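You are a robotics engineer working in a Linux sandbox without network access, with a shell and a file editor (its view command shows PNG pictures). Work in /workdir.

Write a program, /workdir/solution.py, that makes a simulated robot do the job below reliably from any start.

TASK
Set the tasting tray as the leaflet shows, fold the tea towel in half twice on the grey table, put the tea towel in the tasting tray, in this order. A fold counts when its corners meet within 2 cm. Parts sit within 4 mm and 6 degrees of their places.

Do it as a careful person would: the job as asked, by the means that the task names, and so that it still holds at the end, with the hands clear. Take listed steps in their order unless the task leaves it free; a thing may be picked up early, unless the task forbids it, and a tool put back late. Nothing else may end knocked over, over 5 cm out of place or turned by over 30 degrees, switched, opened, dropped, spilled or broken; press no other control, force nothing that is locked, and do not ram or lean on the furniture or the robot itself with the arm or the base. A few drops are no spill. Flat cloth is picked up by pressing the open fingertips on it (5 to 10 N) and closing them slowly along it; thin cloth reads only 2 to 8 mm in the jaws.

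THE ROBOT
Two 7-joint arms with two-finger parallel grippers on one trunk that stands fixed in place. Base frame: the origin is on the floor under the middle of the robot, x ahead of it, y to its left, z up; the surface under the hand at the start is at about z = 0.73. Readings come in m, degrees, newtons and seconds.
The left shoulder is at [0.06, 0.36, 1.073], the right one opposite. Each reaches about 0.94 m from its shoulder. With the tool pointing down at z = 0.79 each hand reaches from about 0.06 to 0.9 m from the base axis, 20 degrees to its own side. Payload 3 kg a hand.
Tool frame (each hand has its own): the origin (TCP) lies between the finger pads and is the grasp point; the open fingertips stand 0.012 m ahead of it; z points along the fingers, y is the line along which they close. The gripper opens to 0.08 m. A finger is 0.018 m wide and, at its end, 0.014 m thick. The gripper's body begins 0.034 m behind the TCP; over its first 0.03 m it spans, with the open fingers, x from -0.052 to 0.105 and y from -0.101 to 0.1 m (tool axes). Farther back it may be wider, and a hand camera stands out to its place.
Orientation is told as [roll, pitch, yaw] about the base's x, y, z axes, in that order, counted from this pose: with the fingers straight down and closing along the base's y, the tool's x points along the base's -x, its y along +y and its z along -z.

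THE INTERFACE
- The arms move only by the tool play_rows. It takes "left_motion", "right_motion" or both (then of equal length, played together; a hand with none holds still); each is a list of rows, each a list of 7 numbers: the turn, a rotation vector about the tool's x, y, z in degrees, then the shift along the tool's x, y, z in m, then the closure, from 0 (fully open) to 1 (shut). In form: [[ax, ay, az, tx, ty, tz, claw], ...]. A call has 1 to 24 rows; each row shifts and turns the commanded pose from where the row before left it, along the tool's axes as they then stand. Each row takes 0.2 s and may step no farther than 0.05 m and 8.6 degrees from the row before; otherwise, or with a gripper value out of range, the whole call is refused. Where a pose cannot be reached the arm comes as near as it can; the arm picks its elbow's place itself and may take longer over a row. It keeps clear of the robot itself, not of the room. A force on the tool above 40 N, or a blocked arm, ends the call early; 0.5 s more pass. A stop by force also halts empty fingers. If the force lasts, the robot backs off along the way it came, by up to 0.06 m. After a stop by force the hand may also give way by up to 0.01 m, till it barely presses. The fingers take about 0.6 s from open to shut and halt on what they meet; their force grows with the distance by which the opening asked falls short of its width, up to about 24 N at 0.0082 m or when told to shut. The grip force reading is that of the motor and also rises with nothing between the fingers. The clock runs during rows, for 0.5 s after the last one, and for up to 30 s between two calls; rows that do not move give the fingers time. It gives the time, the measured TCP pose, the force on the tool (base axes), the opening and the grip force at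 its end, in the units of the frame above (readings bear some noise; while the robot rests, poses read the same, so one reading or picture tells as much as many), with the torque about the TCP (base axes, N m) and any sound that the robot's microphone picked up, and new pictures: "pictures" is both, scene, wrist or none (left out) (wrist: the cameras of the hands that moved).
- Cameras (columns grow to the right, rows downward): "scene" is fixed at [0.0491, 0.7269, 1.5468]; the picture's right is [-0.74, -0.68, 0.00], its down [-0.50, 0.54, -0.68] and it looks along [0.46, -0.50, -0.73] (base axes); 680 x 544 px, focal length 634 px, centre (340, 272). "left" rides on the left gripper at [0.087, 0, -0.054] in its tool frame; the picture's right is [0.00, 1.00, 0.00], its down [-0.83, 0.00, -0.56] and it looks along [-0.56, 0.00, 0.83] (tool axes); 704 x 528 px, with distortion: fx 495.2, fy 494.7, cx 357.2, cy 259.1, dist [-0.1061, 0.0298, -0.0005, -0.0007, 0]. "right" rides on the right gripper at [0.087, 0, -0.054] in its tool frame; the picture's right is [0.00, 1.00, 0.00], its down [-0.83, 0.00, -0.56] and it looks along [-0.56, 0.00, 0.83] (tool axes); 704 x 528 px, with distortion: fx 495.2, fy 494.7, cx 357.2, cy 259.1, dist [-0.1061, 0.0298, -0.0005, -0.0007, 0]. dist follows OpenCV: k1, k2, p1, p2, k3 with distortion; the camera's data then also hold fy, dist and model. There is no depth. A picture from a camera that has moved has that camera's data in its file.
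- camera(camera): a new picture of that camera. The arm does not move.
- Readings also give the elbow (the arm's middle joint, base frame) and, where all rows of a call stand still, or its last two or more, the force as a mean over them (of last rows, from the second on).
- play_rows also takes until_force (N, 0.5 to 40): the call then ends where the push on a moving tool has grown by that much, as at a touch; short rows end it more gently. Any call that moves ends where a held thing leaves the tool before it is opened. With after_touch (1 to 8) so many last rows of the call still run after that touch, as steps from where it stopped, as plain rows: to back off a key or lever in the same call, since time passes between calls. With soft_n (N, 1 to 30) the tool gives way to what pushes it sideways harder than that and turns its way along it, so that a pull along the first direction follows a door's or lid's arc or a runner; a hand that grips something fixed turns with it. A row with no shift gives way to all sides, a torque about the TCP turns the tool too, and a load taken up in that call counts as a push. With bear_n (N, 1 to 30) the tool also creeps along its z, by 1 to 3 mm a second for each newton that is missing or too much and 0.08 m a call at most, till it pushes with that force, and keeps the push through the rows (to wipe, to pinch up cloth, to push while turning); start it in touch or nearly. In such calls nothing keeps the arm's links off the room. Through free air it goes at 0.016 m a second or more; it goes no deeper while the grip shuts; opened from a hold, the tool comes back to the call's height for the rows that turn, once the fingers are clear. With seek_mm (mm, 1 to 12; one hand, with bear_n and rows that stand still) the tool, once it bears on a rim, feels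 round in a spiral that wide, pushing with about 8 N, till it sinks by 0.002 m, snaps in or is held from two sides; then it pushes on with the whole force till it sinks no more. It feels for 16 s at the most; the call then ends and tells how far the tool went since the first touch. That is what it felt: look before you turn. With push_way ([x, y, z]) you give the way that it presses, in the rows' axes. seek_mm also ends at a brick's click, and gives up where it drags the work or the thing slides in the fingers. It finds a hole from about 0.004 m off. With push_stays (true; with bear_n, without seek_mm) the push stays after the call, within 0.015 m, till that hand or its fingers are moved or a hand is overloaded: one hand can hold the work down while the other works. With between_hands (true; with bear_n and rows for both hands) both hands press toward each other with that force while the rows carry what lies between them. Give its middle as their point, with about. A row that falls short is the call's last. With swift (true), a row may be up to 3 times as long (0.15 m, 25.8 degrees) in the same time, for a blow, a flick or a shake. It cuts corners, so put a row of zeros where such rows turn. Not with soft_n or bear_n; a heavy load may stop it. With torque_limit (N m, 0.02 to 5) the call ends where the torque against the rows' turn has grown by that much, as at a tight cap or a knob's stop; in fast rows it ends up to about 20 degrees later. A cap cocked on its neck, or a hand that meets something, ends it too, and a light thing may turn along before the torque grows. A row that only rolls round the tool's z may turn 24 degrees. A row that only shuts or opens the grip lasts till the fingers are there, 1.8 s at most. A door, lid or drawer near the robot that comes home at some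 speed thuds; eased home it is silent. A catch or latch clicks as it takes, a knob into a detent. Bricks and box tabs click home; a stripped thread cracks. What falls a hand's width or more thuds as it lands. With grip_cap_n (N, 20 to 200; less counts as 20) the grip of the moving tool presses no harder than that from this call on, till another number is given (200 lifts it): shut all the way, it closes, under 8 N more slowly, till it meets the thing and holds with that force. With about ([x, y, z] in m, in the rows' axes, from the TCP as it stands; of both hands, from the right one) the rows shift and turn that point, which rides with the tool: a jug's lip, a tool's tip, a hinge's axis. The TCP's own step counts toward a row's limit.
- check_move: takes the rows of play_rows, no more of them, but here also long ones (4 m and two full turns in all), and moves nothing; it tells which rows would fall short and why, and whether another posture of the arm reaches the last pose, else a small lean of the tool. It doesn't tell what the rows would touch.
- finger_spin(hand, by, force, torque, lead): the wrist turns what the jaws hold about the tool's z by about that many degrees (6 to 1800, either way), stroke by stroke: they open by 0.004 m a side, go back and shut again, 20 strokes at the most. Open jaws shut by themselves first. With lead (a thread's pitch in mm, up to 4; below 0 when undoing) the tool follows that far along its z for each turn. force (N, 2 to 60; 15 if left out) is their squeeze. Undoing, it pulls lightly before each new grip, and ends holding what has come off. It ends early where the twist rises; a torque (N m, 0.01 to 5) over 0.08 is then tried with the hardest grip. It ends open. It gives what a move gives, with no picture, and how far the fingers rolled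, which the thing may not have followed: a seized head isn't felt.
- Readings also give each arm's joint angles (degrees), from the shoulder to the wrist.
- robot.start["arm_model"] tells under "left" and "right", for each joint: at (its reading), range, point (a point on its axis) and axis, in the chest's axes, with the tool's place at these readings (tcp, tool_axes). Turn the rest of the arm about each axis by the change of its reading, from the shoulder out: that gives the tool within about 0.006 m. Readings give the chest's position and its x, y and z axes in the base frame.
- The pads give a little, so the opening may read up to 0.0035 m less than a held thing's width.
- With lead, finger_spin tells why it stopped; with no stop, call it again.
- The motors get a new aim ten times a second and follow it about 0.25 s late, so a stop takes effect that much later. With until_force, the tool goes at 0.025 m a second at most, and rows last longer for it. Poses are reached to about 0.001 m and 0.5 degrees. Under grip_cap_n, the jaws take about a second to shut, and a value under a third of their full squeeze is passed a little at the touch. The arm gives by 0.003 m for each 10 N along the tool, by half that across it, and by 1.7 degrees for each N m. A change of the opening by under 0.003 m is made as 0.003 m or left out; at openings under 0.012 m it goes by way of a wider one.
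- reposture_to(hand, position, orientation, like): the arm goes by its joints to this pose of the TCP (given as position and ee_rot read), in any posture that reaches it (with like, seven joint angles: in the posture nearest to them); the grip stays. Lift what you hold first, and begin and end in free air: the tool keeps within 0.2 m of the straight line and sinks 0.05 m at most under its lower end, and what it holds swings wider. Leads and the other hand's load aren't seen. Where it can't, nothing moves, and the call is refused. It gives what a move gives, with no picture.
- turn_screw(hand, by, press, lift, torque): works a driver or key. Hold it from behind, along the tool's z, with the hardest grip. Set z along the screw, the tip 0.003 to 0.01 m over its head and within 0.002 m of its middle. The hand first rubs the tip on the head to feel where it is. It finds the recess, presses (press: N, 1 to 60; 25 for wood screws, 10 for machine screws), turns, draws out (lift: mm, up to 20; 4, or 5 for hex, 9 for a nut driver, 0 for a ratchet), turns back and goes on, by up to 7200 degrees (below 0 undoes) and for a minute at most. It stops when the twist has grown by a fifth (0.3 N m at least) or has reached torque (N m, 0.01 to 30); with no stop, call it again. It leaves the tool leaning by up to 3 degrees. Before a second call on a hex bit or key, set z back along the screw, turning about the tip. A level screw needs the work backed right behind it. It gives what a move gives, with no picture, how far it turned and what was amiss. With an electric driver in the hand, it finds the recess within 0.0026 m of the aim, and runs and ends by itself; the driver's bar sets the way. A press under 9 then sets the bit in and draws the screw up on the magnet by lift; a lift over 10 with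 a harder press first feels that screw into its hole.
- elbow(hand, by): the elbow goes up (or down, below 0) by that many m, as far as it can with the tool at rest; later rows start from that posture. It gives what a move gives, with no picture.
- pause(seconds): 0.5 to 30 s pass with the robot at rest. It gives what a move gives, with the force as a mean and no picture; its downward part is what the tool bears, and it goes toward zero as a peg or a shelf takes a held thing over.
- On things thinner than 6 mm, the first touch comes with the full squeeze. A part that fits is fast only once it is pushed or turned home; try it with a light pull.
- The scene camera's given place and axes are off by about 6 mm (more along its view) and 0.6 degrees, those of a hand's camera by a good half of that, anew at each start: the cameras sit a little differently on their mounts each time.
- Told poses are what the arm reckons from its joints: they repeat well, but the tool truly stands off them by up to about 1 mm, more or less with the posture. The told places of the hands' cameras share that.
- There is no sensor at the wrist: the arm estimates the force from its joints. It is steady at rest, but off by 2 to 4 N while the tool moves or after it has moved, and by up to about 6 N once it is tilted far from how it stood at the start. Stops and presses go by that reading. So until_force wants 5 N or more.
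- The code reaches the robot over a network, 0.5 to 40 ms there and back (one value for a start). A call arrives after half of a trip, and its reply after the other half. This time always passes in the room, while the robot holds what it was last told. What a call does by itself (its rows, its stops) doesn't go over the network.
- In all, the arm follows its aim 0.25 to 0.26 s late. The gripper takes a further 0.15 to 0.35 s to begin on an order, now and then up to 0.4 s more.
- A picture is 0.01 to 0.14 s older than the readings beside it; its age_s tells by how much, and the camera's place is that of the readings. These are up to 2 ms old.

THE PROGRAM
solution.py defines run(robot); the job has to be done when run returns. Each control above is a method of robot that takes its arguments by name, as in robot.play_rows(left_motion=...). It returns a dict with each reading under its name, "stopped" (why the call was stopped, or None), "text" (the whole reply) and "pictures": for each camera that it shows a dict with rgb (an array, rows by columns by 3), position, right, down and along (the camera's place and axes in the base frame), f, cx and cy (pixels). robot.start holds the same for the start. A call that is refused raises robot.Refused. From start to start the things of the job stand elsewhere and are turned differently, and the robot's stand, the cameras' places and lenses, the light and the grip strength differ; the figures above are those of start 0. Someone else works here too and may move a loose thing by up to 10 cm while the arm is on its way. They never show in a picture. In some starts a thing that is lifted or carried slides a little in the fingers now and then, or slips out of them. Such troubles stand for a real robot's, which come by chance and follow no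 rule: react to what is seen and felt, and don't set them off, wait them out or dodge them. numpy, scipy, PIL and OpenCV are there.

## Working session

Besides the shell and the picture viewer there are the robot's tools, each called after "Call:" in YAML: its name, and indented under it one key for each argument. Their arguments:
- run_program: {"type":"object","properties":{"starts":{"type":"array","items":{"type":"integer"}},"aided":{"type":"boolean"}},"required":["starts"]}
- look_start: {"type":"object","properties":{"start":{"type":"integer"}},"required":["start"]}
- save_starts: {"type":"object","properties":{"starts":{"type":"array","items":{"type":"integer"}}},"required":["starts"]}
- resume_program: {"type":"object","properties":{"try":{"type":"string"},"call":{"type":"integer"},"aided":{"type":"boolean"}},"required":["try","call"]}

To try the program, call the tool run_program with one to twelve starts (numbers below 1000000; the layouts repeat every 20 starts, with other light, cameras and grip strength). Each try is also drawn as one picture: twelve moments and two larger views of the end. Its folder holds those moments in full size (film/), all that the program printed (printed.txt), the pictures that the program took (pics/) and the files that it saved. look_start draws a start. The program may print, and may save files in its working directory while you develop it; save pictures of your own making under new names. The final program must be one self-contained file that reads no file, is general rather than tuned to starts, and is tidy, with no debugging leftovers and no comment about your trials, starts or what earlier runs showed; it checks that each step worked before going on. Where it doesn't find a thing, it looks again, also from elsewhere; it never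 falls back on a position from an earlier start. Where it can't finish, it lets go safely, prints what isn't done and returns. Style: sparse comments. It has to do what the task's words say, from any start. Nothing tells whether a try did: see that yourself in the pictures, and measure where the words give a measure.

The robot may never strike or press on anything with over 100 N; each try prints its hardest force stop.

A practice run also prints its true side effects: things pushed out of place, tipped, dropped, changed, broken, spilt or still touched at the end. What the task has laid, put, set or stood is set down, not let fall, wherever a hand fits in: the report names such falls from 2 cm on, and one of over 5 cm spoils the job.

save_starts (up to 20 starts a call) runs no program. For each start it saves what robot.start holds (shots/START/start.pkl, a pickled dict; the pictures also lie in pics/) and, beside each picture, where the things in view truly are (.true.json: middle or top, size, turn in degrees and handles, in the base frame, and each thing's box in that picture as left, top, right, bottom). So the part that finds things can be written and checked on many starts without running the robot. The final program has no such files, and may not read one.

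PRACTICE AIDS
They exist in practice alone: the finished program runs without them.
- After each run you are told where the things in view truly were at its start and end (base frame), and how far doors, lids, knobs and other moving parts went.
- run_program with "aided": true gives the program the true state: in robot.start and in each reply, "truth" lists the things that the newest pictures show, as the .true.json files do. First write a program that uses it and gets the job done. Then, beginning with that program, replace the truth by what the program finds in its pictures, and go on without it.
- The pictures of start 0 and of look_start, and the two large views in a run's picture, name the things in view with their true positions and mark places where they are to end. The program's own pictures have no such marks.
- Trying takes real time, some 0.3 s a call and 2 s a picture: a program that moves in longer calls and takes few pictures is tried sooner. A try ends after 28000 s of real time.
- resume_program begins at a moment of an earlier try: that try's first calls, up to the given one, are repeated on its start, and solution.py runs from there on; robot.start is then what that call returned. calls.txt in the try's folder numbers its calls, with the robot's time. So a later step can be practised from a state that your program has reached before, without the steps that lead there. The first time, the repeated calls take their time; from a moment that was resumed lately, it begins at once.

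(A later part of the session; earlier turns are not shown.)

```bash
cd /workdir && cat src/60_towel.py
```

```text
# ---------------------------------------------------------------- folding the towel

# Axes to lean the hand about: any, the one that keeps both fingertips equally high, and the pinched ridge.
ANY, LEVEL, RIDGE = tuple(range(0, 360, 30)), (90, 270), (0, 180)
FACING = {"left": -90.0, "right": 90.0}
OVERHANG = 0.021
ASKEW = 0.011
# The second fold's way as (share of the run, height, roll), and the packet's as (left of the tray's middle, height).
FLIP = (((0.035, 0.04, -70), (0.15, 0.105, -48), (0.325, 0.148, -22), (0.5, 0.157, 0)),
        ((0.675, 0.14, 22), (0.87, 0.072, 42), (1, 0.04, 35)))
OVER_WALL = ((0.19, 0.06), (0.14, 0.063), (0.08, 0.058), (0.02, 0.052), (-0.015, 0.046), (-0.025, 0.026))


@dataclass
class Grip:
    xy: np.ndarray
    yaw: float
    opening: float = 0.05
    still: tuple = (0.0, 0.0)
    dip: float = 0.0   # degrees by which the moving finger stands lower
    pitch: float = 0.0


def sides(corners):
    """Lengths of the left, far, right and near side."""
    return np.linalg.norm(np.roll(corners, -1, 0) - corners, axis=1)


def diagonals(corners):
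    return np.linalg.norm(corners[:2] - corners[2:], axis=1)


def bisector(corners, k):
    return unit(unit(corners[k - 1] - corners[k]) + unit(corners[k - 3] - corners[k]))


def crease(corners):
    """(middle, heading, length) of the line that best folds the far corners onto the near ones."""
    spans = corners[1:3] - corners[::3]
    offset = (corners[0] + corners[1] - corners[2] - corners[3]) / 2
    turns = heading(offset) + np.arange(-10, 10, 0.1)
    turn = min(turns, key=lambda t: (offset @ way(t + 90)) ** 2 + np.mean((spans @ way(t)) ** 2))
    return corners.mean(0), turn, np.linalg.norm(offset)


def abreast(y, gap, places):
    """Points for both hands, side by side, at each (x, height)."""
    return {hand: [at(np.array([x, y]) + gap / 2 * OUTWARD[hand], z) for x, z in places] for hand in HANDS}


class TowelFolder:
    def __init__(self, bench):
        self.bench, self.arms = bench, bench.arms
        self.folds = 0
        self.tips_tried = 0
        self.misses = 0
        self.spreads = 0
        self.turns = 0
        self.turned = False
        self.pulls = 0
        self.length = LONG
        self.lined_up = False
        self.place = bench.tray.spot(0.13, 0.5)

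    # The free part of the table: from its near edge to the leaflet, and leftwards from the tray.
    @property
    def near(self):
        edge = self.bench.near_edge
        return edge[0] + edge[1] * (self.right + 0.3) if edge else self.bench.tray.row[0] - 0.093

    @property
    def far(self):
        feet = [self.bench.leaflet_x(self.right + y) for y in (0.05, 0.45)] if self.bench.leaflet else []
        return min(feet + [self.near + 0.42])

    @property
    def right(self):
        return max(self.bench.tray.spot(ahead, 0.105)[1] for ahead in (-0.04, 0.32))

    @property
    def lane(self):
        return float(np.clip(0.52, self.near + 0.17, self.far - 0.17))

    @property
    def flat_place(self):
        return np.array([self.near + np.clip(0.63 - self.near, 0.16, 0.17), self.centre_line(0.35)])

    def centre_line(self, room):
        """Where both arms work easily on something that needs this much room from the tray."""
        return max(self.right + room, np.interp(self.near, (0.25, 0.47), (-0.02, 0.08)))

    def posture(self, hand, point, yaw, bearings=ANY, pitch=0.0):
        """(cost, axes) with the least lean that the arm needs here, about one of these axes."""
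        body = hand_points(0.05)
        body = body[body[:, 2] < -0.03]
        best = (np.inf, None)
        for lean in range(0, 41 if bearings == LEVEL else 76, 5):
            if lean / 40 > best[0]:
                break
            for bearing in bearings if lean else (0,):
                axes = Rotation.from_rotvec(np.radians(lean) * np.r_[way(yaw + bearing), 0]).as_matrix() @ tool(yaw, pitch)
                effort = strain(hand, point, axes)
                cost = lean / (15 if bearings == LEVEL else 40) + effort ** 2 + 10 * max(0.0, effort - 0.7)
                if cost < best[0]:
                    points = body @ axes.T + point
                    over = points[points[:, 0] > self.near - 0.01, 2].min(initial=2) - TABLE
                    cost += 10 * ramp(min(self.bench.room(points), over), 0.01, -0.01)
                    best = min(best, (cost, axes), key=lambda b: b[0])
        return best

    def yaw(self, hand):
        return heading(self.arms.axes(hand)[:, 1]) - 90

    def holding(self, hand):
        return self.arms.opening[hand] == 0 and 0.0008 < self.arms.width(hand) < 0.025

    def lead(self, paths, yaws, step=0.03, bearings=ANY, pitch=0.0):
        """Carry the towel along straight legs."""
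        poses = {hand: [] for hand in paths}
        last = {hand: self.arms.point(hand) for hand in paths}
        for goals in zip(*paths.values()):
            count = int(max(np.linalg.norm(goal - last[hand]) for hand, goal in zip(paths, goals)) / 0.15) + 1
            for hand, goal in zip(paths, goals):
                points = np.linspace(last[hand], goal, count + 1)[1:]
                poses[hand] += [(p, self.posture(hand, p, yaws[hand], bearings, pitch)[1]) for p in points]
                last[hand] = goal
        self.carry(poses, step)

    def carry(self, poses, step):
        stopped = self.arms.follow(poses, step)
        if stopped or not all(map(self.holding, poses)):
            raise Trouble(f"the towel was not carried through ({stopped})")
        if any(np.linalg.norm(self.arms.point(hand) - path[-1][0]) > 0.02 for hand, path in poses.items()):
            raise Trouble("a hand fell short with the towel")

    def press(self, hands, depth):
        """Feel down for the cloth and press on it; a stop ends the press of both hands, so both touch first."""
        arms = self.arms
        for hand in hands:
            if not arms.move(hand, at(arms.point(hand), 0.004), step=0.004, until_force=8):
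                raise Trouble("the fingers did not reach the towel")
        arms.shift(hands, -depth * UP)
        note("   press", [(round((arms.point(h)[2] - TABLE) * 1e3, 1), round(arms.force(h)[2])) for h in hands])

    def work_fingers(self, openings, still):
        """Open or shut slowly while pressing; a stop by force halts the fingers, so go on after it."""
        if still is None:
            self.arms.grip_each(dict.fromkeys(openings, 0.018))
        for _ in range(3 if still else 0):
            stroke = max(abs(self.arms.width(hand) - opening) for hand, opening in openings.items())
            if stroke < 0.012 or not self.arms.grip_each(openings, int(stroke / 0.0037), still):
                break
            note("  halted", [self.arms.width(h) for h in openings])
        self.arms.grip_each(openings)

    def bite(self, depth, still, least):
        """Press, shut the fingers and lift a little; still tells for each hand which finger keeps its place."""
        arms, hands = self.arms, list(still)
        self.press(hands, max(depth, min(0.0025 + 0.0012 * self.misses, 0.005)))
        self.work_fingers(dict.fromkeys(hands, 0.0), still if np.any(list(still.values())) else None)
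        enough = all(self.holding(hand) and arms.width(hand) > least for hand in hands)
        if enough:
            arms.shift(hands, 0.02 * UP, 0.005)
        note("  pinched", [arms.width(h) for h in hands])
        if not (enough and all(map(self.holding, hands))):
            self.misses += 1
            self.let_go(hands)
            raise Trouble("the towel is not in the fingers")
        self.misses = 0

    def hover(self, grips, pile=0.025):
        """Bring the fingers just over the cloth; pile is how high it may lie there."""
        for hand, grip in grips.items():
            self.arms.opening[hand] = grip.opening
            axes = self.posture(hand, at(grip.xy, 0.013), grip.yaw, LEVEL, grip.pitch)[1]
            axes = Rotation.from_rotvec(np.r_[normal(grip.still), 0] * -grip.dip, degrees=True).as_matrix() @ axes
            self.bench.travel(hand, at(grip.xy, pile + 0.05), axes, step=0.048)
            self.arms.move(hand, at(grip.xy, pile + 0.015), axes, 0.02)

    def pinch(self, grips, pile=0.025, depth=0.0025, least=0.0):
        self.hover(grips, pile)
        self.bite(depth, {hand: grip.still for hand, grip in grips.items()}, least)

    def tip_grip(self, hand, tip):
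        """Across a narrow tip, else along one of its edges."""
        self.tips_tried += 1
        xy = tip.point + 0.02 * tip.inward
        turns = (0, 180) if tip.angle < 65 and self.tips_tried % 3 else (45, 135, -45, -135)
        yaw = min((wrap(heading(tip.inward) + turn) for turn in turns),
                  key=lambda y: self.posture(hand, at(xy, 0.013), y, LEVEL)[0] + abs(y - FACING[hand] / 2) / 200)
        note("  tip", hand, (tip.point * 1e3).round(), round(tip.angle), round(yaw))
        return {hand: Grip(xy, yaw)}

    def lift_off(self, hands):
        self.arms.follow({h: [(p, self.posture(h, p, self.yaw(h))[1])] for h in hands for p in [self.arms.point(h) + 0.07 * UP]}, 0.02)

    def let_go(self, hands):
        self.arms.grip(hands, 0.045)
        self.lift_off(hands)
        for hand in filter(self.snagged, hands):
            self.unhook(hand)

    def snagged(self, hand):
        """Whether green cloth hides one of the dark fingertips from the hand's camera."""
        view, half = self.arms.look(hand), self.arms.width(hand) / 2
        pad = block((0.009, 0.009), (half + 0.002, half + 0.011), (-0.003, 0.009), 0.002)
        colours = [sample(view.rgb, view.project(carried(view.hand, pad * [1, side, 1]))) for side in (-1, 1)]
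        return max((hues(rgb)[0] < -0.3).mean() for rgb in colours) > 0.5

    def unhook(self, hand):
        """Hold the towel's tail with the other hand and draw the finger out of the cloth."""
        arms, other = self.arms, other_hand(hand)
        end = at((self.lane, self.right + 0.33) + 0.19 * OUTWARD[hand], 0.1)
        arms.move(hand, end, self.posture(hand, end, FACING[hand])[1])
        tail = self.cloth_at(other, end[:2] - 0.25 * OUTWARD[hand], 0.46).farthest(end)
        self.pinch(self.tip_grip(other, tail), 0.035)
        arms.shift([hand], 0.4 * unit(end - arms.point(other) + 0.3 * UP), until_force=15)
        self.let_go([other])

    def cloth_at(self, hand, xy, distance, yaw=0.0):
        view = self.bench.look_at(hand, at(xy + 0.11 * distance * way(yaw)), distance, yaw)
        return Cloth(view, Grid.around(xy, 0.42, 0.001), self.bench.tray)

    def look(self):
        """The whole towel, with both hands clear of it."""
        bench = self.bench
        elsewhere = [bench.tray.spot(*spot) for spot in ((0.13, 0.5), (0.18, 0.05), (0.2, 0.75), (0.0, 0.3), (0.35, 0.3))]
        for xy in [self.place] + elsewhere:
            for distance in ((0.52, 0.46, 0.34)[self.folds], 0.56, 0.62):
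                hand, other = HANDS if xy[1] > self.right + 0.03 else HANDS[::-1]
                if dist(self.arms.point(other), PARK[other]) > 0.02:
                    bench.park(other)
                cloth = self.cloth_at(hand, xy, distance)
                if cloth.area < 0.004 or (cloth.middle > [self.far + 0.1, self.right + 0.85]).any():
                    break
                self.place = xy = cloth.middle
                if cloth.whole or distance > 0.6:
                    return cloth
        raise Trouble("the towel was not found")

    def fetch(self, cloth):
        """Bring the towel over from the tray's side."""
        self.bench.park("left")
        self.pinch({"right": Grip(cloth.deepest(), 90.0, 0.04)}, 0.06)
        above = at((self.lane, self.right + 0.3), 0.45)
        self.lead({"right": [at(self.arms.point("right"), 0.45), above, at(above, 0.07)]}, FACING)
        self.let_go(["right"])
        self.place = above[:2]

    def trail(self, height):
        """Let the towel hang from the left hand and draw it over the table's edge; the tip of its tail is then a corner."""
        start = np.array([self.near, max(self.right + 0.14, -0.12)])
        held = self.arms.point("left")
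        self.lead({"left": [at(held, 0.25), at((held[:2] + start) / 2, 0.48), at(start - [0.05, 0], 0.48), at(start - [0.05, 0], height - 0.06)]}, FACING, 0.04)
        self.arms.wait(0.5)
        rec(self, "hang")
        path = ((0.1, 0.02, height - 0.03), (0.32, 0.08, height), (0.31, 0.25, 0.75 * height), (0.29, 0.44, 0.06))
        self.lead({"left": [at(start + [x, y], z) for x, y, z in path]}, FACING, 0.03)
        self.place = start + [0.2, 0.26]
        return self.arms.point("left")

    def open_out(self, cloth):
        """Get hold of two opposite corners and lay the towel down as two triangles."""
        arms = self.arms
        if self.posture("left", at(cloth.deepest(), 0.013), -90, LEVEL)[0] > 4:
            return self.fetch(cloth)
        tip = cloth.farthest(cloth.middle + [0.05, 0])
        first = cloth.deepest() if self.folds else tip.point + 0.06 * tip.inward
        self.pinch({"left": Grip(first, min(heading(tip.inward), wrap(heading(tip.inward) + 180), key=lambda y: abs(y + 45)))}, 0.04)
        self.folds = self.spreads = self.turns = 0
        end = self.trail(0.27)
        for least in (0.39, 0.37, 0.3):
            self.let_go(["left"])
            tail = self.look().farthest(end)
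            rec(self, "tail", tail=tail.point, length=dist(tail.point, end), angle=tail.angle)
            self.pinch(self.tip_grip("left", tail), 0.035)
            end = self.trail(0.36)
            tail = self.cloth_at("right", self.place - [0.04, 0.18], 0.46, 20).farthest(end)
            rec(self, "tail", tail=tail.point, length=dist(tail.point, end), angle=tail.angle)
            if dist(tail.point, end) > least:
                break
            self.bench.park("right")
        else:
            raise Trouble("the towel does not hang out")
        self.pinch(self.tip_grip("right", tail), 0.035)
        gap = dist(*map(arms.point, HANDS))
        y, end = self.centre_line(0.37), np.clip(0.36, self.near + 0.05, self.far - 0.29)
        self.lead({hand: [arms.point(hand) + 0.08 * UP] for hand in HANDS}, {hand: self.yaw(hand) for hand in HANDS})
        self.lead(abreast(y - 0.03, gap, [(self.lane, 0.35)]), FACING)
        gap = self.tauten(0.485)
        rec(self, "diagonal", gap=gap)
        gap -= 0.008 + 0.3 * max(0.0, gap - LONG)
        self.lead(abreast(y, gap, [(self.far - 0.03, 0.32)] + self.downhill(end, 0.025)), FACING)
        self.let_go(HANDS)
        self.place = np.array([end + 0.12, y])

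    def downhill(self, end, height):
        """From before the leaflet towards the robot, gently at first so that the tail trails."""
        return [(end + (self.far - 0.03 - end) * run, height + (0.27 - height) * drop)
                for run, drop in ((1, 1), (0.68, 0.8), (0.38, 0.54), (0.14, 0.24), (0, 0))]

    def over_edge(self, y, gap, hang, yaws, end, height, pitch=0.0):
        """Let the cloth down in front of the table and draw it over the edge, so that its tail cannot tuck under."""
< truncated lines 305-343 >
...ey=lambda p: p[1])
        along = unit(left - right)
        grips = {"left": self.edge_grip(cloth, left, -along, side), "right": self.edge_grip(cloth, right, along, side)}
        self.pinch(grips)
        rec(self, "edge", grips={h: [g.xy, g.yaw, g.opening] for h, g in grips.items()})
        end = self.flat_place[0] - self.near + 0.105
        y, gap = self.hang_out(side, end, 0.045)
        # A step back on the way down turns the pinched border outward; opening under pressure then undoes the pinch.
        self.lead(abreast(y, gap, [(self.near + end - x, z) for x, z in ((0, 0.034), (0.008, 0.019), (0, 0.019))]), FACING, 0.008, LEVEL)
        rec(self, "laid")
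        self.press(HANDS, 0.002)
        self.work_fingers(dict.fromkeys(HANDS, 0.036), dict.fromkeys(HANDS, (-1.0, 0.0)))
        self.lift_off(HANDS)

    def turn_over(self, corners):
        """Hang the towel from its near corners, so that the far side falls open, and lay it flat, the other face up."""
        arms, grips = self.arms, {}
        for hand, k, other in (("left", 0, 3), ("right", 3, 0)):
            along = unit(corners[other] - corners[k])
            inward = normal(along) * np.sign(normal(along)[0])
            inside = max(0.015, self.near + 0.015 - corners[k][0]) + 0.003 * self.misses
            grips[hand] = Grip(corners[k] + (0.013 + 0.004 * self.misses) * along + inside * inward, heading(along))
        self.pinch(grips)
        self.turns, self.turned = self.turns + 1, True
        y, gap = self.hang_out(inward, 0.265, 0.035)
        self.lead(abreast(y, gap, [(self.near + 0.275, 0.022)]), FACING, 0.008, LEVEL)
        # The nearer finger sweeps the held border outward.
        arms.grip_each(dict.fromkeys(HANDS, 0.025), 4, dict.fromkeys(HANDS, (1.0, 0.0)))
        arms.follow({h: [(arms.point(h) + [x, 0, -0.005], arms.axes(h)) for x in (0, 0.06)] for h in HANDS}, 0.008)
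        self.lift_off(HANDS)

    def draw_apart(self, corners, moves):
        """Press on two corners and move each by so much; that takes out pleats, waves and shear."""
        arms = self.arms
        self.pulls += 1
        ends = dict(zip(HANDS, sorted(moves, key=(1, 0, 3, 2).index)))
        spots = {hand: corners[k] + 0.036 * bisector(corners, k) for hand, k in ends.items()}
        grips = {hand: Grip(spots[hand], FACING[hand], 0.01) for hand in sorted(HANDS, key=lambda h: spots[h][0])}
        if dist(*spots.values()) < SHORT:
            nearer = next(iter(grips))
            grips[nearer] = Grip(spots[nearer], FACING[nearer] / 2, 0.01, pitch=-15)
        self.hover(grips)
        self.press(HANDS, 0.003)
        arms.follow({h: [(arms.point(h) + np.r_[moves[k], 0], arms.axes(h))] for h, k in ends.items()}, 0.0025, bear_n=12)
        rec(self, "pulled", moves=list(moves.values()))
        note("  pulled", {k: (m * 1e3).round() for k, m in moves.items()}, [arms.force(h) for h in HANDS])
        self.lift_off(HANDS)
        self.bench.step_aside("right")

    def stretch(self, corners, k):
        """Draw the side that follows this corner to its full length."""
        start, end, beyond, before = np.roll(corners, -k, 0)
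        along, pull = unit(beyond - before), (SHORT, LONG)[k % 2] - dist(start, end) + 0.01
        back = np.clip((pull + (start + end - before - beyond) @ along) / 2, 0, pull)
        self.draw_apart(corners, {k: -back * along, (k + 1) % 4: (pull - back) * along})

    def square_up(self, corners):
        """Draw out the shorter diagonal, and bring the towel to its place with it."""
        lengths, middle = diagonals(corners), corners.mean(0)
        k = lengths.argmin()
        pull = unit(corners[k] - middle) * (np.ptp(lengths) / 4 + 0.004)
        shift = np.clip(self.flat_place - middle, -0.03, 0.03)
        self.draw_apart(corners, {k: shift + pull, k + 2: shift - pull})

    def slide(self, hand, xy, yaw, goals):
        """Press the open fingers on the cloth and slide it through these (xy, yaw)."""
        arms = self.arms
        arms.opening[hand] = 0.08
        self.bench.travel(hand, at(xy, 0.07), tool(yaw), step=0.048)
        arms.move(hand, at(xy, 0.035), tool(yaw), 0.02)
        self.press([hand], 0.001)
        height = arms.point(hand)[2] - TABLE
        arms.follow({hand: [(at(p, height), tool(turned)) for p, turned in goals]}, 0.012)
        note("   slid", arms.force(hand))
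        arms.shift([hand], 0.07 * UP, 0.02)

    def draw(self, y, gap, places, step=0.02):
        """Carry the fold through each (x from the table's edge, height, lean), leaning as nearly so as the arms allow."""
        poses = {hand: [] for hand in HANDS}
        for x, height, wish in places:
            points = {hand: path[0] for hand, path in abreast(y, gap, [(self.near + x, height)]).items()}

            def axes(hand, lean):
                return Rotation.from_euler("y", lean, degrees=True).as_matrix() @ tool(FACING[hand])

            def cost(lean):
                return abs(lean - wish) / 100 + 20 * ramp(max(strain(h, points[h], axes(h, lean)) for h in HANDS), 0.7, 3)

            lean = min(range(-20, 60), key=cost)
            for hand in HANDS:
                poses[hand].append((points[hand], axes(hand, lean)))
        self.carry(poses, step)

    def fold_lengthwise(self, corners):
        """Pinch a ridge between the near and the far half, let both hang, and lay them down one on the other."""
        arms, half, lean = self.arms, SHORT / 2, 55
        middle, turn, length = crease(corners)
        self.pinch({hand: Grip(middle - (length / 2 - 0.007) * way(yaw), yaw, 0.045)
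                    for hand, yaw in (("left", turn - 180), ("right", turn))}, 0.02, 0.004)
        rec(self, "held")
        self.folds = 1
        gap, y = dist(*map(arms.point, HANDS)) + 0.001, self.centre_line(0.42)
        self.draw(middle[1], gap, [(middle[0] - self.near, half + 0.045, 0)])
        rec(self, "hung")
        self.draw(y, gap, [(-0.04, half + 0.045, 0), (-0.04, half - 0.035, lean)], 0.03)
        self.draw(y, gap, [(0.03, half * 0.58, lean), (half * 0.62, 0.08, lean), (half - 0.015, 0.08, lean)])
        self.draw(y, gap, [(half + 0.025, 0.06, 0.8 * lean), (half + 0.045, 0.04, 0.58 * lean)], 0.01)
        rec(self, "laid")
        self.place = np.array([self.near + 0.045 + half / 2, y])
        arms.grip(HANDS, 0.03)
        arms.shift(HANDS, np.array([0.025, 0, 0]), 0.005)
        arms.shift(HANDS, 0.05 * UP, 0.02)

    def beyond_end(self, xy):
        return xy[1] - np.polyval(self.bench.left_end[::-1], xy[0])

    def overhang(self, corners):
        """How far the strip stands out over the table's end; it droops there, so go by its other end."""
        left, right = corners[:2].mean(0), corners[2:].mean(0)
        if self.beyond_end(left) < -0.01:
            self.length = dist(left, right)
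        return self.beyond_end(right + self.length * unit(left - right))

    def push_out(self, corners):
        """Slide the strip by its leading end until it stands out a little over the table's end."""
        along = unit(corners[0] + corners[1] - corners[2] - corners[3])
        xy, shift = corners[:2].mean(0) - 0.06 * along, OVERHANG - self.overhang(corners)
        if shift < 0:
            xy, shift = corners[2:].mean(0) + 0.06 * along, shift - 0.05
        self.slide("left", xy, heading(along) - 180, [(xy + shift * along, heading(along) - 180)])
        self.place = corners.mean(0) + shift * along

    def fold_across(self, corners):
        """Take the strip's overhanging end flat between the fingers and turn it over onto the other end."""
        arms = self.arms
        along = unit(corners[0] + corners[1] - corners[2] - corners[3])
        edge = corners[0] - 0.06 * normal(along)
        start = edge + (0.0145 - self.beyond_end(edge)) * along
        length = self.length - 2 * (self.overhang(corners) - 0.0145) - 0.01

        def pose(run, height, roll):
            # The upper half is laid a little askew; drawing the packet into the tray shifts it back.
            askew = max(run, 0) / length * ASKEW
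            return at(start - run * along + askew * normal(along), height), spin(heading(along) - 90) @ tool(0, 0, roll)

        arms.untangle("left")
        arms.opening["left"] = 0.07
        for poses, step in (([pose(-0.06, 0.2, -40), pose(-0.07, 0.005, -80)], 0.04), ([pose(0.0035, 0.005, -80)], 0.02)):
            if arms.follow({"left": poses}, step) or np.linalg.norm(arms.point("left") - poses[-1][0]) > 0.006:
                raise Trouble("the hand did not reach the table's end")
        arms.opening["left"] = 0.02
        arms.move("left", *pose(0, 0.005, -80))
        arms.grip(["left"], 0.0)
        rec(self, "clamped")
        for leg in FLIP:
            self.carry({"left": [pose(share * length, height, roll) for share, height, roll in leg]}, 0.018)
        self.folds, self.lined_up, self.place = 2, False, (corners[:2].mean(0) + 3 * corners[2:].mean(0)) / 4
        arms.grip(["left"], 0.036)
        arms.follow({"left": [pose(length + 0.03, 0.045, 35), pose(length + 0.05, 0.1, 35)]}, 0.008)

    def line_up(self, corners):
        """Slide the packet beside the tray, with its first fold towards the tray."""
        self.bench.park("left")
        self.bench.find_tray()
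        tray, middle = self.bench.tray, corners.mean(0)
        facing = heading(corners[1] + corners[2] - corners[0] - corners[3]) + 90 * (not self.lined_up)
        self.place, self.lined_up = tray.spot(0.17, 0.24), True
        self.slide("right", middle, facing, [((middle + self.place) / 2 + [0, 0.02], tray.yaw), (self.place, tray.yaw)])

    def put_in_tray(self, corners):
        """Take the packet by its last fold and draw it over the tray's side."""
        arms, tray = self.arms, self.bench.tray
        onward = unit(corners[2] + corners[3] - corners[0] - corners[1])
        self.bench.park("left")
        xy = 0.46 * corners[2] + 0.54 * corners[3] - 0.029 * onward
        # A thinner bite than this holds the upper half only.
        self.pinch({"right": Grip(xy, heading(onward) + 90, 0.078, -onward, 1.5)}, depth=0.005, least=0.0035 * (self.misses < 2))
        rec(self, "held")
        self.place = tray.spot(0.185, 0)
        self.lead({"right": [at(tray.spot(0.173, left), height) for left, height in OVER_WALL]}, {"right": tray.yaw}, 0.015)
        arms.grip(["right"], 0.025)
        arms.shift(["right"], np.r_[0.012 * way(tray.yaw - 90), 0.006], 0.006)
        arms.shift(["right"], 0.07 * UP, 0.02)

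    def is_rectangle(self, cloth, corners, width, length, slack, ragged):
        turn = heading(corners[0] + corners[1] - corners[2] - corners[3]) - 90
        return (cloth.whole and abs(turn) < 20 and cloth.raggedness(corners) < ragged
                and np.abs(sides(corners) - [width, length] * 2).max() < slack)

    def flatten(self, cloth, corners):
        """Every corner is pressed flat by a spread, so spread, turn over and spread again before folding."""
        lack = [SHORT, LONG] * 2 - sides(corners)
        neat = self.is_rectangle(cloth, corners, SHORT, LONG, 0.025, 0.025)
        if neat and self.turns and self.turned:
            self.spread(cloth, corners[1:3], normal(unit(corners[1] - corners[2])))
        elif neat and self.turns:
            self.folds = 0
            if lack.max() > 0.007 and self.pulls < 3:
                self.stretch(corners, lack.argmax())
            elif (np.ptp(diagonals(corners)) > 0.007 or dist(corners.mean(0), self.flat_place) > 0.025) and self.pulls < 6:
                self.square_up(corners)
            else:
                self.fold_lengthwise(corners)
        elif (self.spreads and self.turns < 5 and cloth.whole and cloth.area > 0.09
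              and abs(lack[3]) < 0.07 and abs(heading(corners[0] - corners[3]) - 90) < 25):
            self.folds = 0
            self.turn_over(corners)
        elif not self.folds and self.spreads < 3 and cloth.area > 0.055 and (edge := cloth.long_edge()):
            self.spread(cloth, *edge)
        else:
            self.open_out(cloth)

    def step(self):
        """Look, and do what the towel's shape calls for; returns whether it lies folded in the tray."""
        cloth = self.look()
        corners = cloth.corners()
        note("LOOK", self.folds, "s%dt%d" % (self.spreads, self.turns), "area %.4f" % cloth.area, cloth.whole, (sides(corners) * 1e3).round(), (diagonals(corners) * 1e3).round(), "rag %.0f" % (cloth.raggedness(corners) * 1e3), spy(self, False))
        rec(self, "look", False, corners=corners, folds=self.folds, area=cloth.area, rag=cloth.raggedness(corners))
        if self.folds == 2 and self.bench.tray.gap(cloth.outline).max() < 0.01 and cloth.area > 0.024:
            return True
        if self.folds == 2 and self.lined_up and self.is_rectangle(cloth, corners, LONG / 2, SHORT / 2, 0.05, 0.04):
            if self.bench.tray.gap(corners).min() > 0.04:
                self.put_in_tray(corners)
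            else:
                self.line_up(corners)
        elif self.folds == 2 and self.is_rectangle(cloth, corners, SHORT / 2, LONG / 2, 0.05, 0.04):
            self.line_up(corners)
        elif self.folds == 1 and self.is_rectangle(cloth, corners, SHORT / 2, LONG, 0.04, 0.04):
            if not self.bench.left_end:
                self.bench.find_table_end(self.near + 0.2)
            if abs(self.overhang(corners) - OVERHANG) > 0.005:
                self.push_out(corners)
            else:
                self.fold_across(corners)
        else:
            self.flatten(cloth, corners)
        return False

    def recover(self):
        """Lower what is held onto the table and get the hands clear."""
        arms = self.arms
        held = [hand for hand in HANDS if self.holding(hand)]
        for hand in HANDS:
            if hand not in held:
                if arms.point(hand)[2] < TABLE + 0.1:
                    self.let_go([hand])
                arms.move(hand, arms.point(hand) + np.r_[0.12 * OUTWARD[hand], 0.05])
        if held:
            middle = np.mean([arms.point(hand) for hand in held], axis=0)
            self.place = np.array([self.lane, np.clip(middle[1], self.right + 0.27, self.right + 0.45)])
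            if middle[2] > TABLE + 0.1 or middle[0] < self.near + 0.1:
                places = {hand: arms.point(hand)[:2] + self.place - middle[:2] for hand in held}
                for height in (max(middle[2] - TABLE, 0.3), 0.06):
                    arms.follow({h: [(p, self.posture(h, p, self.yaw(h))[1])] for h in held for p in [at(places[h], height)]}, 0.03)
            self.let_go(held)
        for hand in HANDS:
            arms.untangle(hand)

    def run(self):
        for _ in range(40):
            try:
                if self.step():
                    return
            except Trouble as trouble:
                note("TROUBLE", trouble)
                self.recover()
        raise Trouble("the towel could not be folded")
```

```bash
cd /workdir && sed -n 300,348p src/60_towel.py; cat src/70_main.py; cat src/00_head.py
```

```text
        return [(end + (self.far - 0.03 - end) * run, height + (0.27 - height) * drop)
                for run, drop in ((1, 1), (0.68, 0.8), (0.38, 0.54), (0.14, 0.24), (0, 0))]

    def over_edge(self, y, gap, hang, yaws, end, height, pitch=0.0):
        """Let the cloth down in front of the table and draw it over the edge, so that its tail cannot tuck under."""
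        self.lead(abreast(y, gap, [(self.near - 0.035, hang + 0.05)]), yaws, 0.03, RIDGE, pitch)
        self.arms.wait(0.5)
        reach = hang - 0.06
        places = [(-0.03, reach), (0.5 * reach, max(0.6 * reach, height + 0.03)), (reach, height + 0.018), (end, height)]
        self.lead(abreast(y, gap, [(self.near + x, z) for x, z in places]), yaws, 0.02, RIDGE, pitch)

    def edge_grip(self, cloth, tip, along, side):
        """At this end of a long edge, which runs along from it with the towel on that side."""
        ring = cloth.outline[np.abs(np.linalg.norm(cloth.outline - tip, axis=1) - 0.058) < 0.002]
        border = unit(ring[(ring @ side).argmax()] - tip) if len(ring) else side
        tip = tip + 0.004 * self.misses * along
        if border @ along < 0.45:
            return Grip(tip + 0.013 * along + 0.028 * side, heading(along), 0.036)
        return Grip(tip + 0.025 * unit(along + border), heading(along), 0.045)

    def tauten(self, longest, force=6):
        """Draw the hands apart until the towel between them is straight; returns their gap."""
        arms = self.arms
        line = arms.point("left") - arms.point("right")
        arms.shift(["left"], unit(line) * (longest - np.linalg.norm(line)), 0.005, until_force=force)
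        note("  span", round(np.linalg.norm(line), 3), round(dist(*map(arms.point, HANDS)), 3), [arms.width(h) for h in HANDS])
        return dist(*map(arms.point, HANDS))

    def hang_out(self, side, end, height):
        """Lift the held long edge towards that side, let the towel hang and draw it onto the table; returns (y, gap)."""
        arms = self.arms
        gap, y = dist(*map(arms.point, HANDS)), self.flat_place[1]
        self.pulls, self.place = 0, self.flat_place
        self.lead({hand: [arms.point(hand) + np.r_[0.05 * side, 0.12]] for hand in HANDS}, {hand: self.yaw(hand) for hand in HANDS})
        self.lead(abreast(y, gap, [(self.lane, 0.34)]), FACING)
        gap = self.tauten(LONG - 0.02) - 0.008
        rec(self, "hung")
        self.over_edge(y, gap, SHORT, FACING, end, height)
        return y, gap

    def spread(self, cloth, ends, side):
        """Hang the towel from its far long edge and lay it flat, the same face up."""
        self.spreads, self.turned = self.spreads + 1, False
        right, left = sorted(ends, key=lambda p: p[1])
        along = unit(left - right)
        grips = {"left": self.edge_grip(cloth, left, -along, side), "right": self.edge_grip(cloth, right, along, side)}
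        self.pinch(grips)
        rec(self, "edge", grips={h: [g.xy, g.yaw, g.opening] for h, g in grips.items()})
        end = self.flat_place[0] - self.near + 0.105


# ---------------------------------------------------------------- the job

def persist(step, recover, tries=3):
    for _ in range(tries - 1):
        try:
            return step()
        except Trouble as trouble:
            note("TROUBLE", trouble)
            recover()
    return step()


def get_bearings(bench, setter):
    bench.park("left")
    bench.calibrate_right()
    setter.survey(CUP)
    bench.calibrate_left()


def withdraw(bench, worker):
    """Set down what is held and get both hands clear."""
    for step in (worker.recover, lambda: bench.park("left"), lambda: bench.park("right")):
        with suppress(Trouble):
            step()


def run(robot):
    bench = Bench(robot)
    worker = setter = TraySetter(bench)
    undone = ["the tray is not set", "the towel is not folded and in the tray"]
    try:
        persist(lambda: get_bearings(bench, setter), setter.recover)
        persist(setter.run, setter.recover)
        undone.pop(0)
        note("TRAYDONE")
        worker = TowelFolder(bench)
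        persist(worker.run, worker.recover, 2)
        worker, undone = setter, ["the tray is no longer set"]
        bench.park("left")
        persist(setter.run, setter.recover)
        bench.park("right")
    except Exception as trouble:
        note("GAVE UP", repr(trouble))
        withdraw(bench, worker)
        print(f"Not done: {'; '.join(undone)} ({trouble}).")
"""Set the tasting tray, fold the tea towel in half twice and put it in the tray."""
from contextlib import suppress
from dataclasses import dataclass
from itertools import permutations, product

import cv2
import numpy as np
from scipy import ndimage
from scipy.optimize import least_squares
from scipy.spatial.transform import Rotation

TABLE = 0.73
HANDS = ("left", "right")
SHOULDER = {"left": np.array([0.06, 0.36, 1.073]), "right": np.array([0.06, -0.36, 1.073])}
PARK = {"left": np.array([0.42, 0.45, 1.1]), "right": np.array([0.42, -0.42, 1.1])}
OUTWARD = {"left": np.array([0.0, 1.0]), "right": np.array([0.0, -1.0])}
LENS = np.array([0.087, 0.0, -0.054])
LENS_AXIS = np.array([-0.56, 0.0, 0.83])
UP = np.array([0.0, 0.0, 1.0])


class Trouble(Exception):
    """A step did not work; it may be tried again."""


def unit(v):
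    v = np.asarray(v, float)
    return v / max(np.linalg.norm(v), 1e-9)


def dist(a, b):
    return float(np.linalg.norm(np.asarray(a)[:2] - np.asarray(b)[:2]))


def at(xy, height=0.0):
    """The point at this height over the table."""
    return np.array([xy[0], xy[1], TABLE + height])


def heading(v):
    return float(np.degrees(np.arctan2(v[1], v[0])))


def tilt(v):
    return float(np.degrees(np.arctan2(np.hypot(v[0], v[1]), v[2])))


def other_hand(hand):
    return "right" if hand == "left" else "left"


def way(degrees):
    return np.array([np.cos(np.radians(degrees)), np.sin(np.radians(degrees))])


def wrap(degrees):
    return (degrees + 180) % 360 - 180


def spin(degrees):
    return Rotation.from_euler("z", degrees, degrees=True).as_matrix()


def tool(yaw=0.0, pitch=0.0, roll=0.0):
    return Rotation.from_euler("xyz", [roll, pitch, yaw], degrees=True).as_matrix() @ np.diag([-1.0, 1.0, -1.0])


def frame(point, axes):
    return np.r_[np.c_[axes, point], [[0, 0, 0, 1]]]


def carried(matrix, points):
    return points @ matrix[:3, :3].T + matrix[:3, 3]


def ramp(value, low, high):
    return np.clip((value - low) / (high - low), 0, 1)


def block(x, y, z, step=0.008):
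    """Points that fill a box."""
    axes = [np.linspace(a, b, int(np.ceil(abs(b - a) / step)) + 1) for a, b in (x, y, z)]
    return np.stack(np.meshgrid(*axes), -1).reshape(-1, 3)
```

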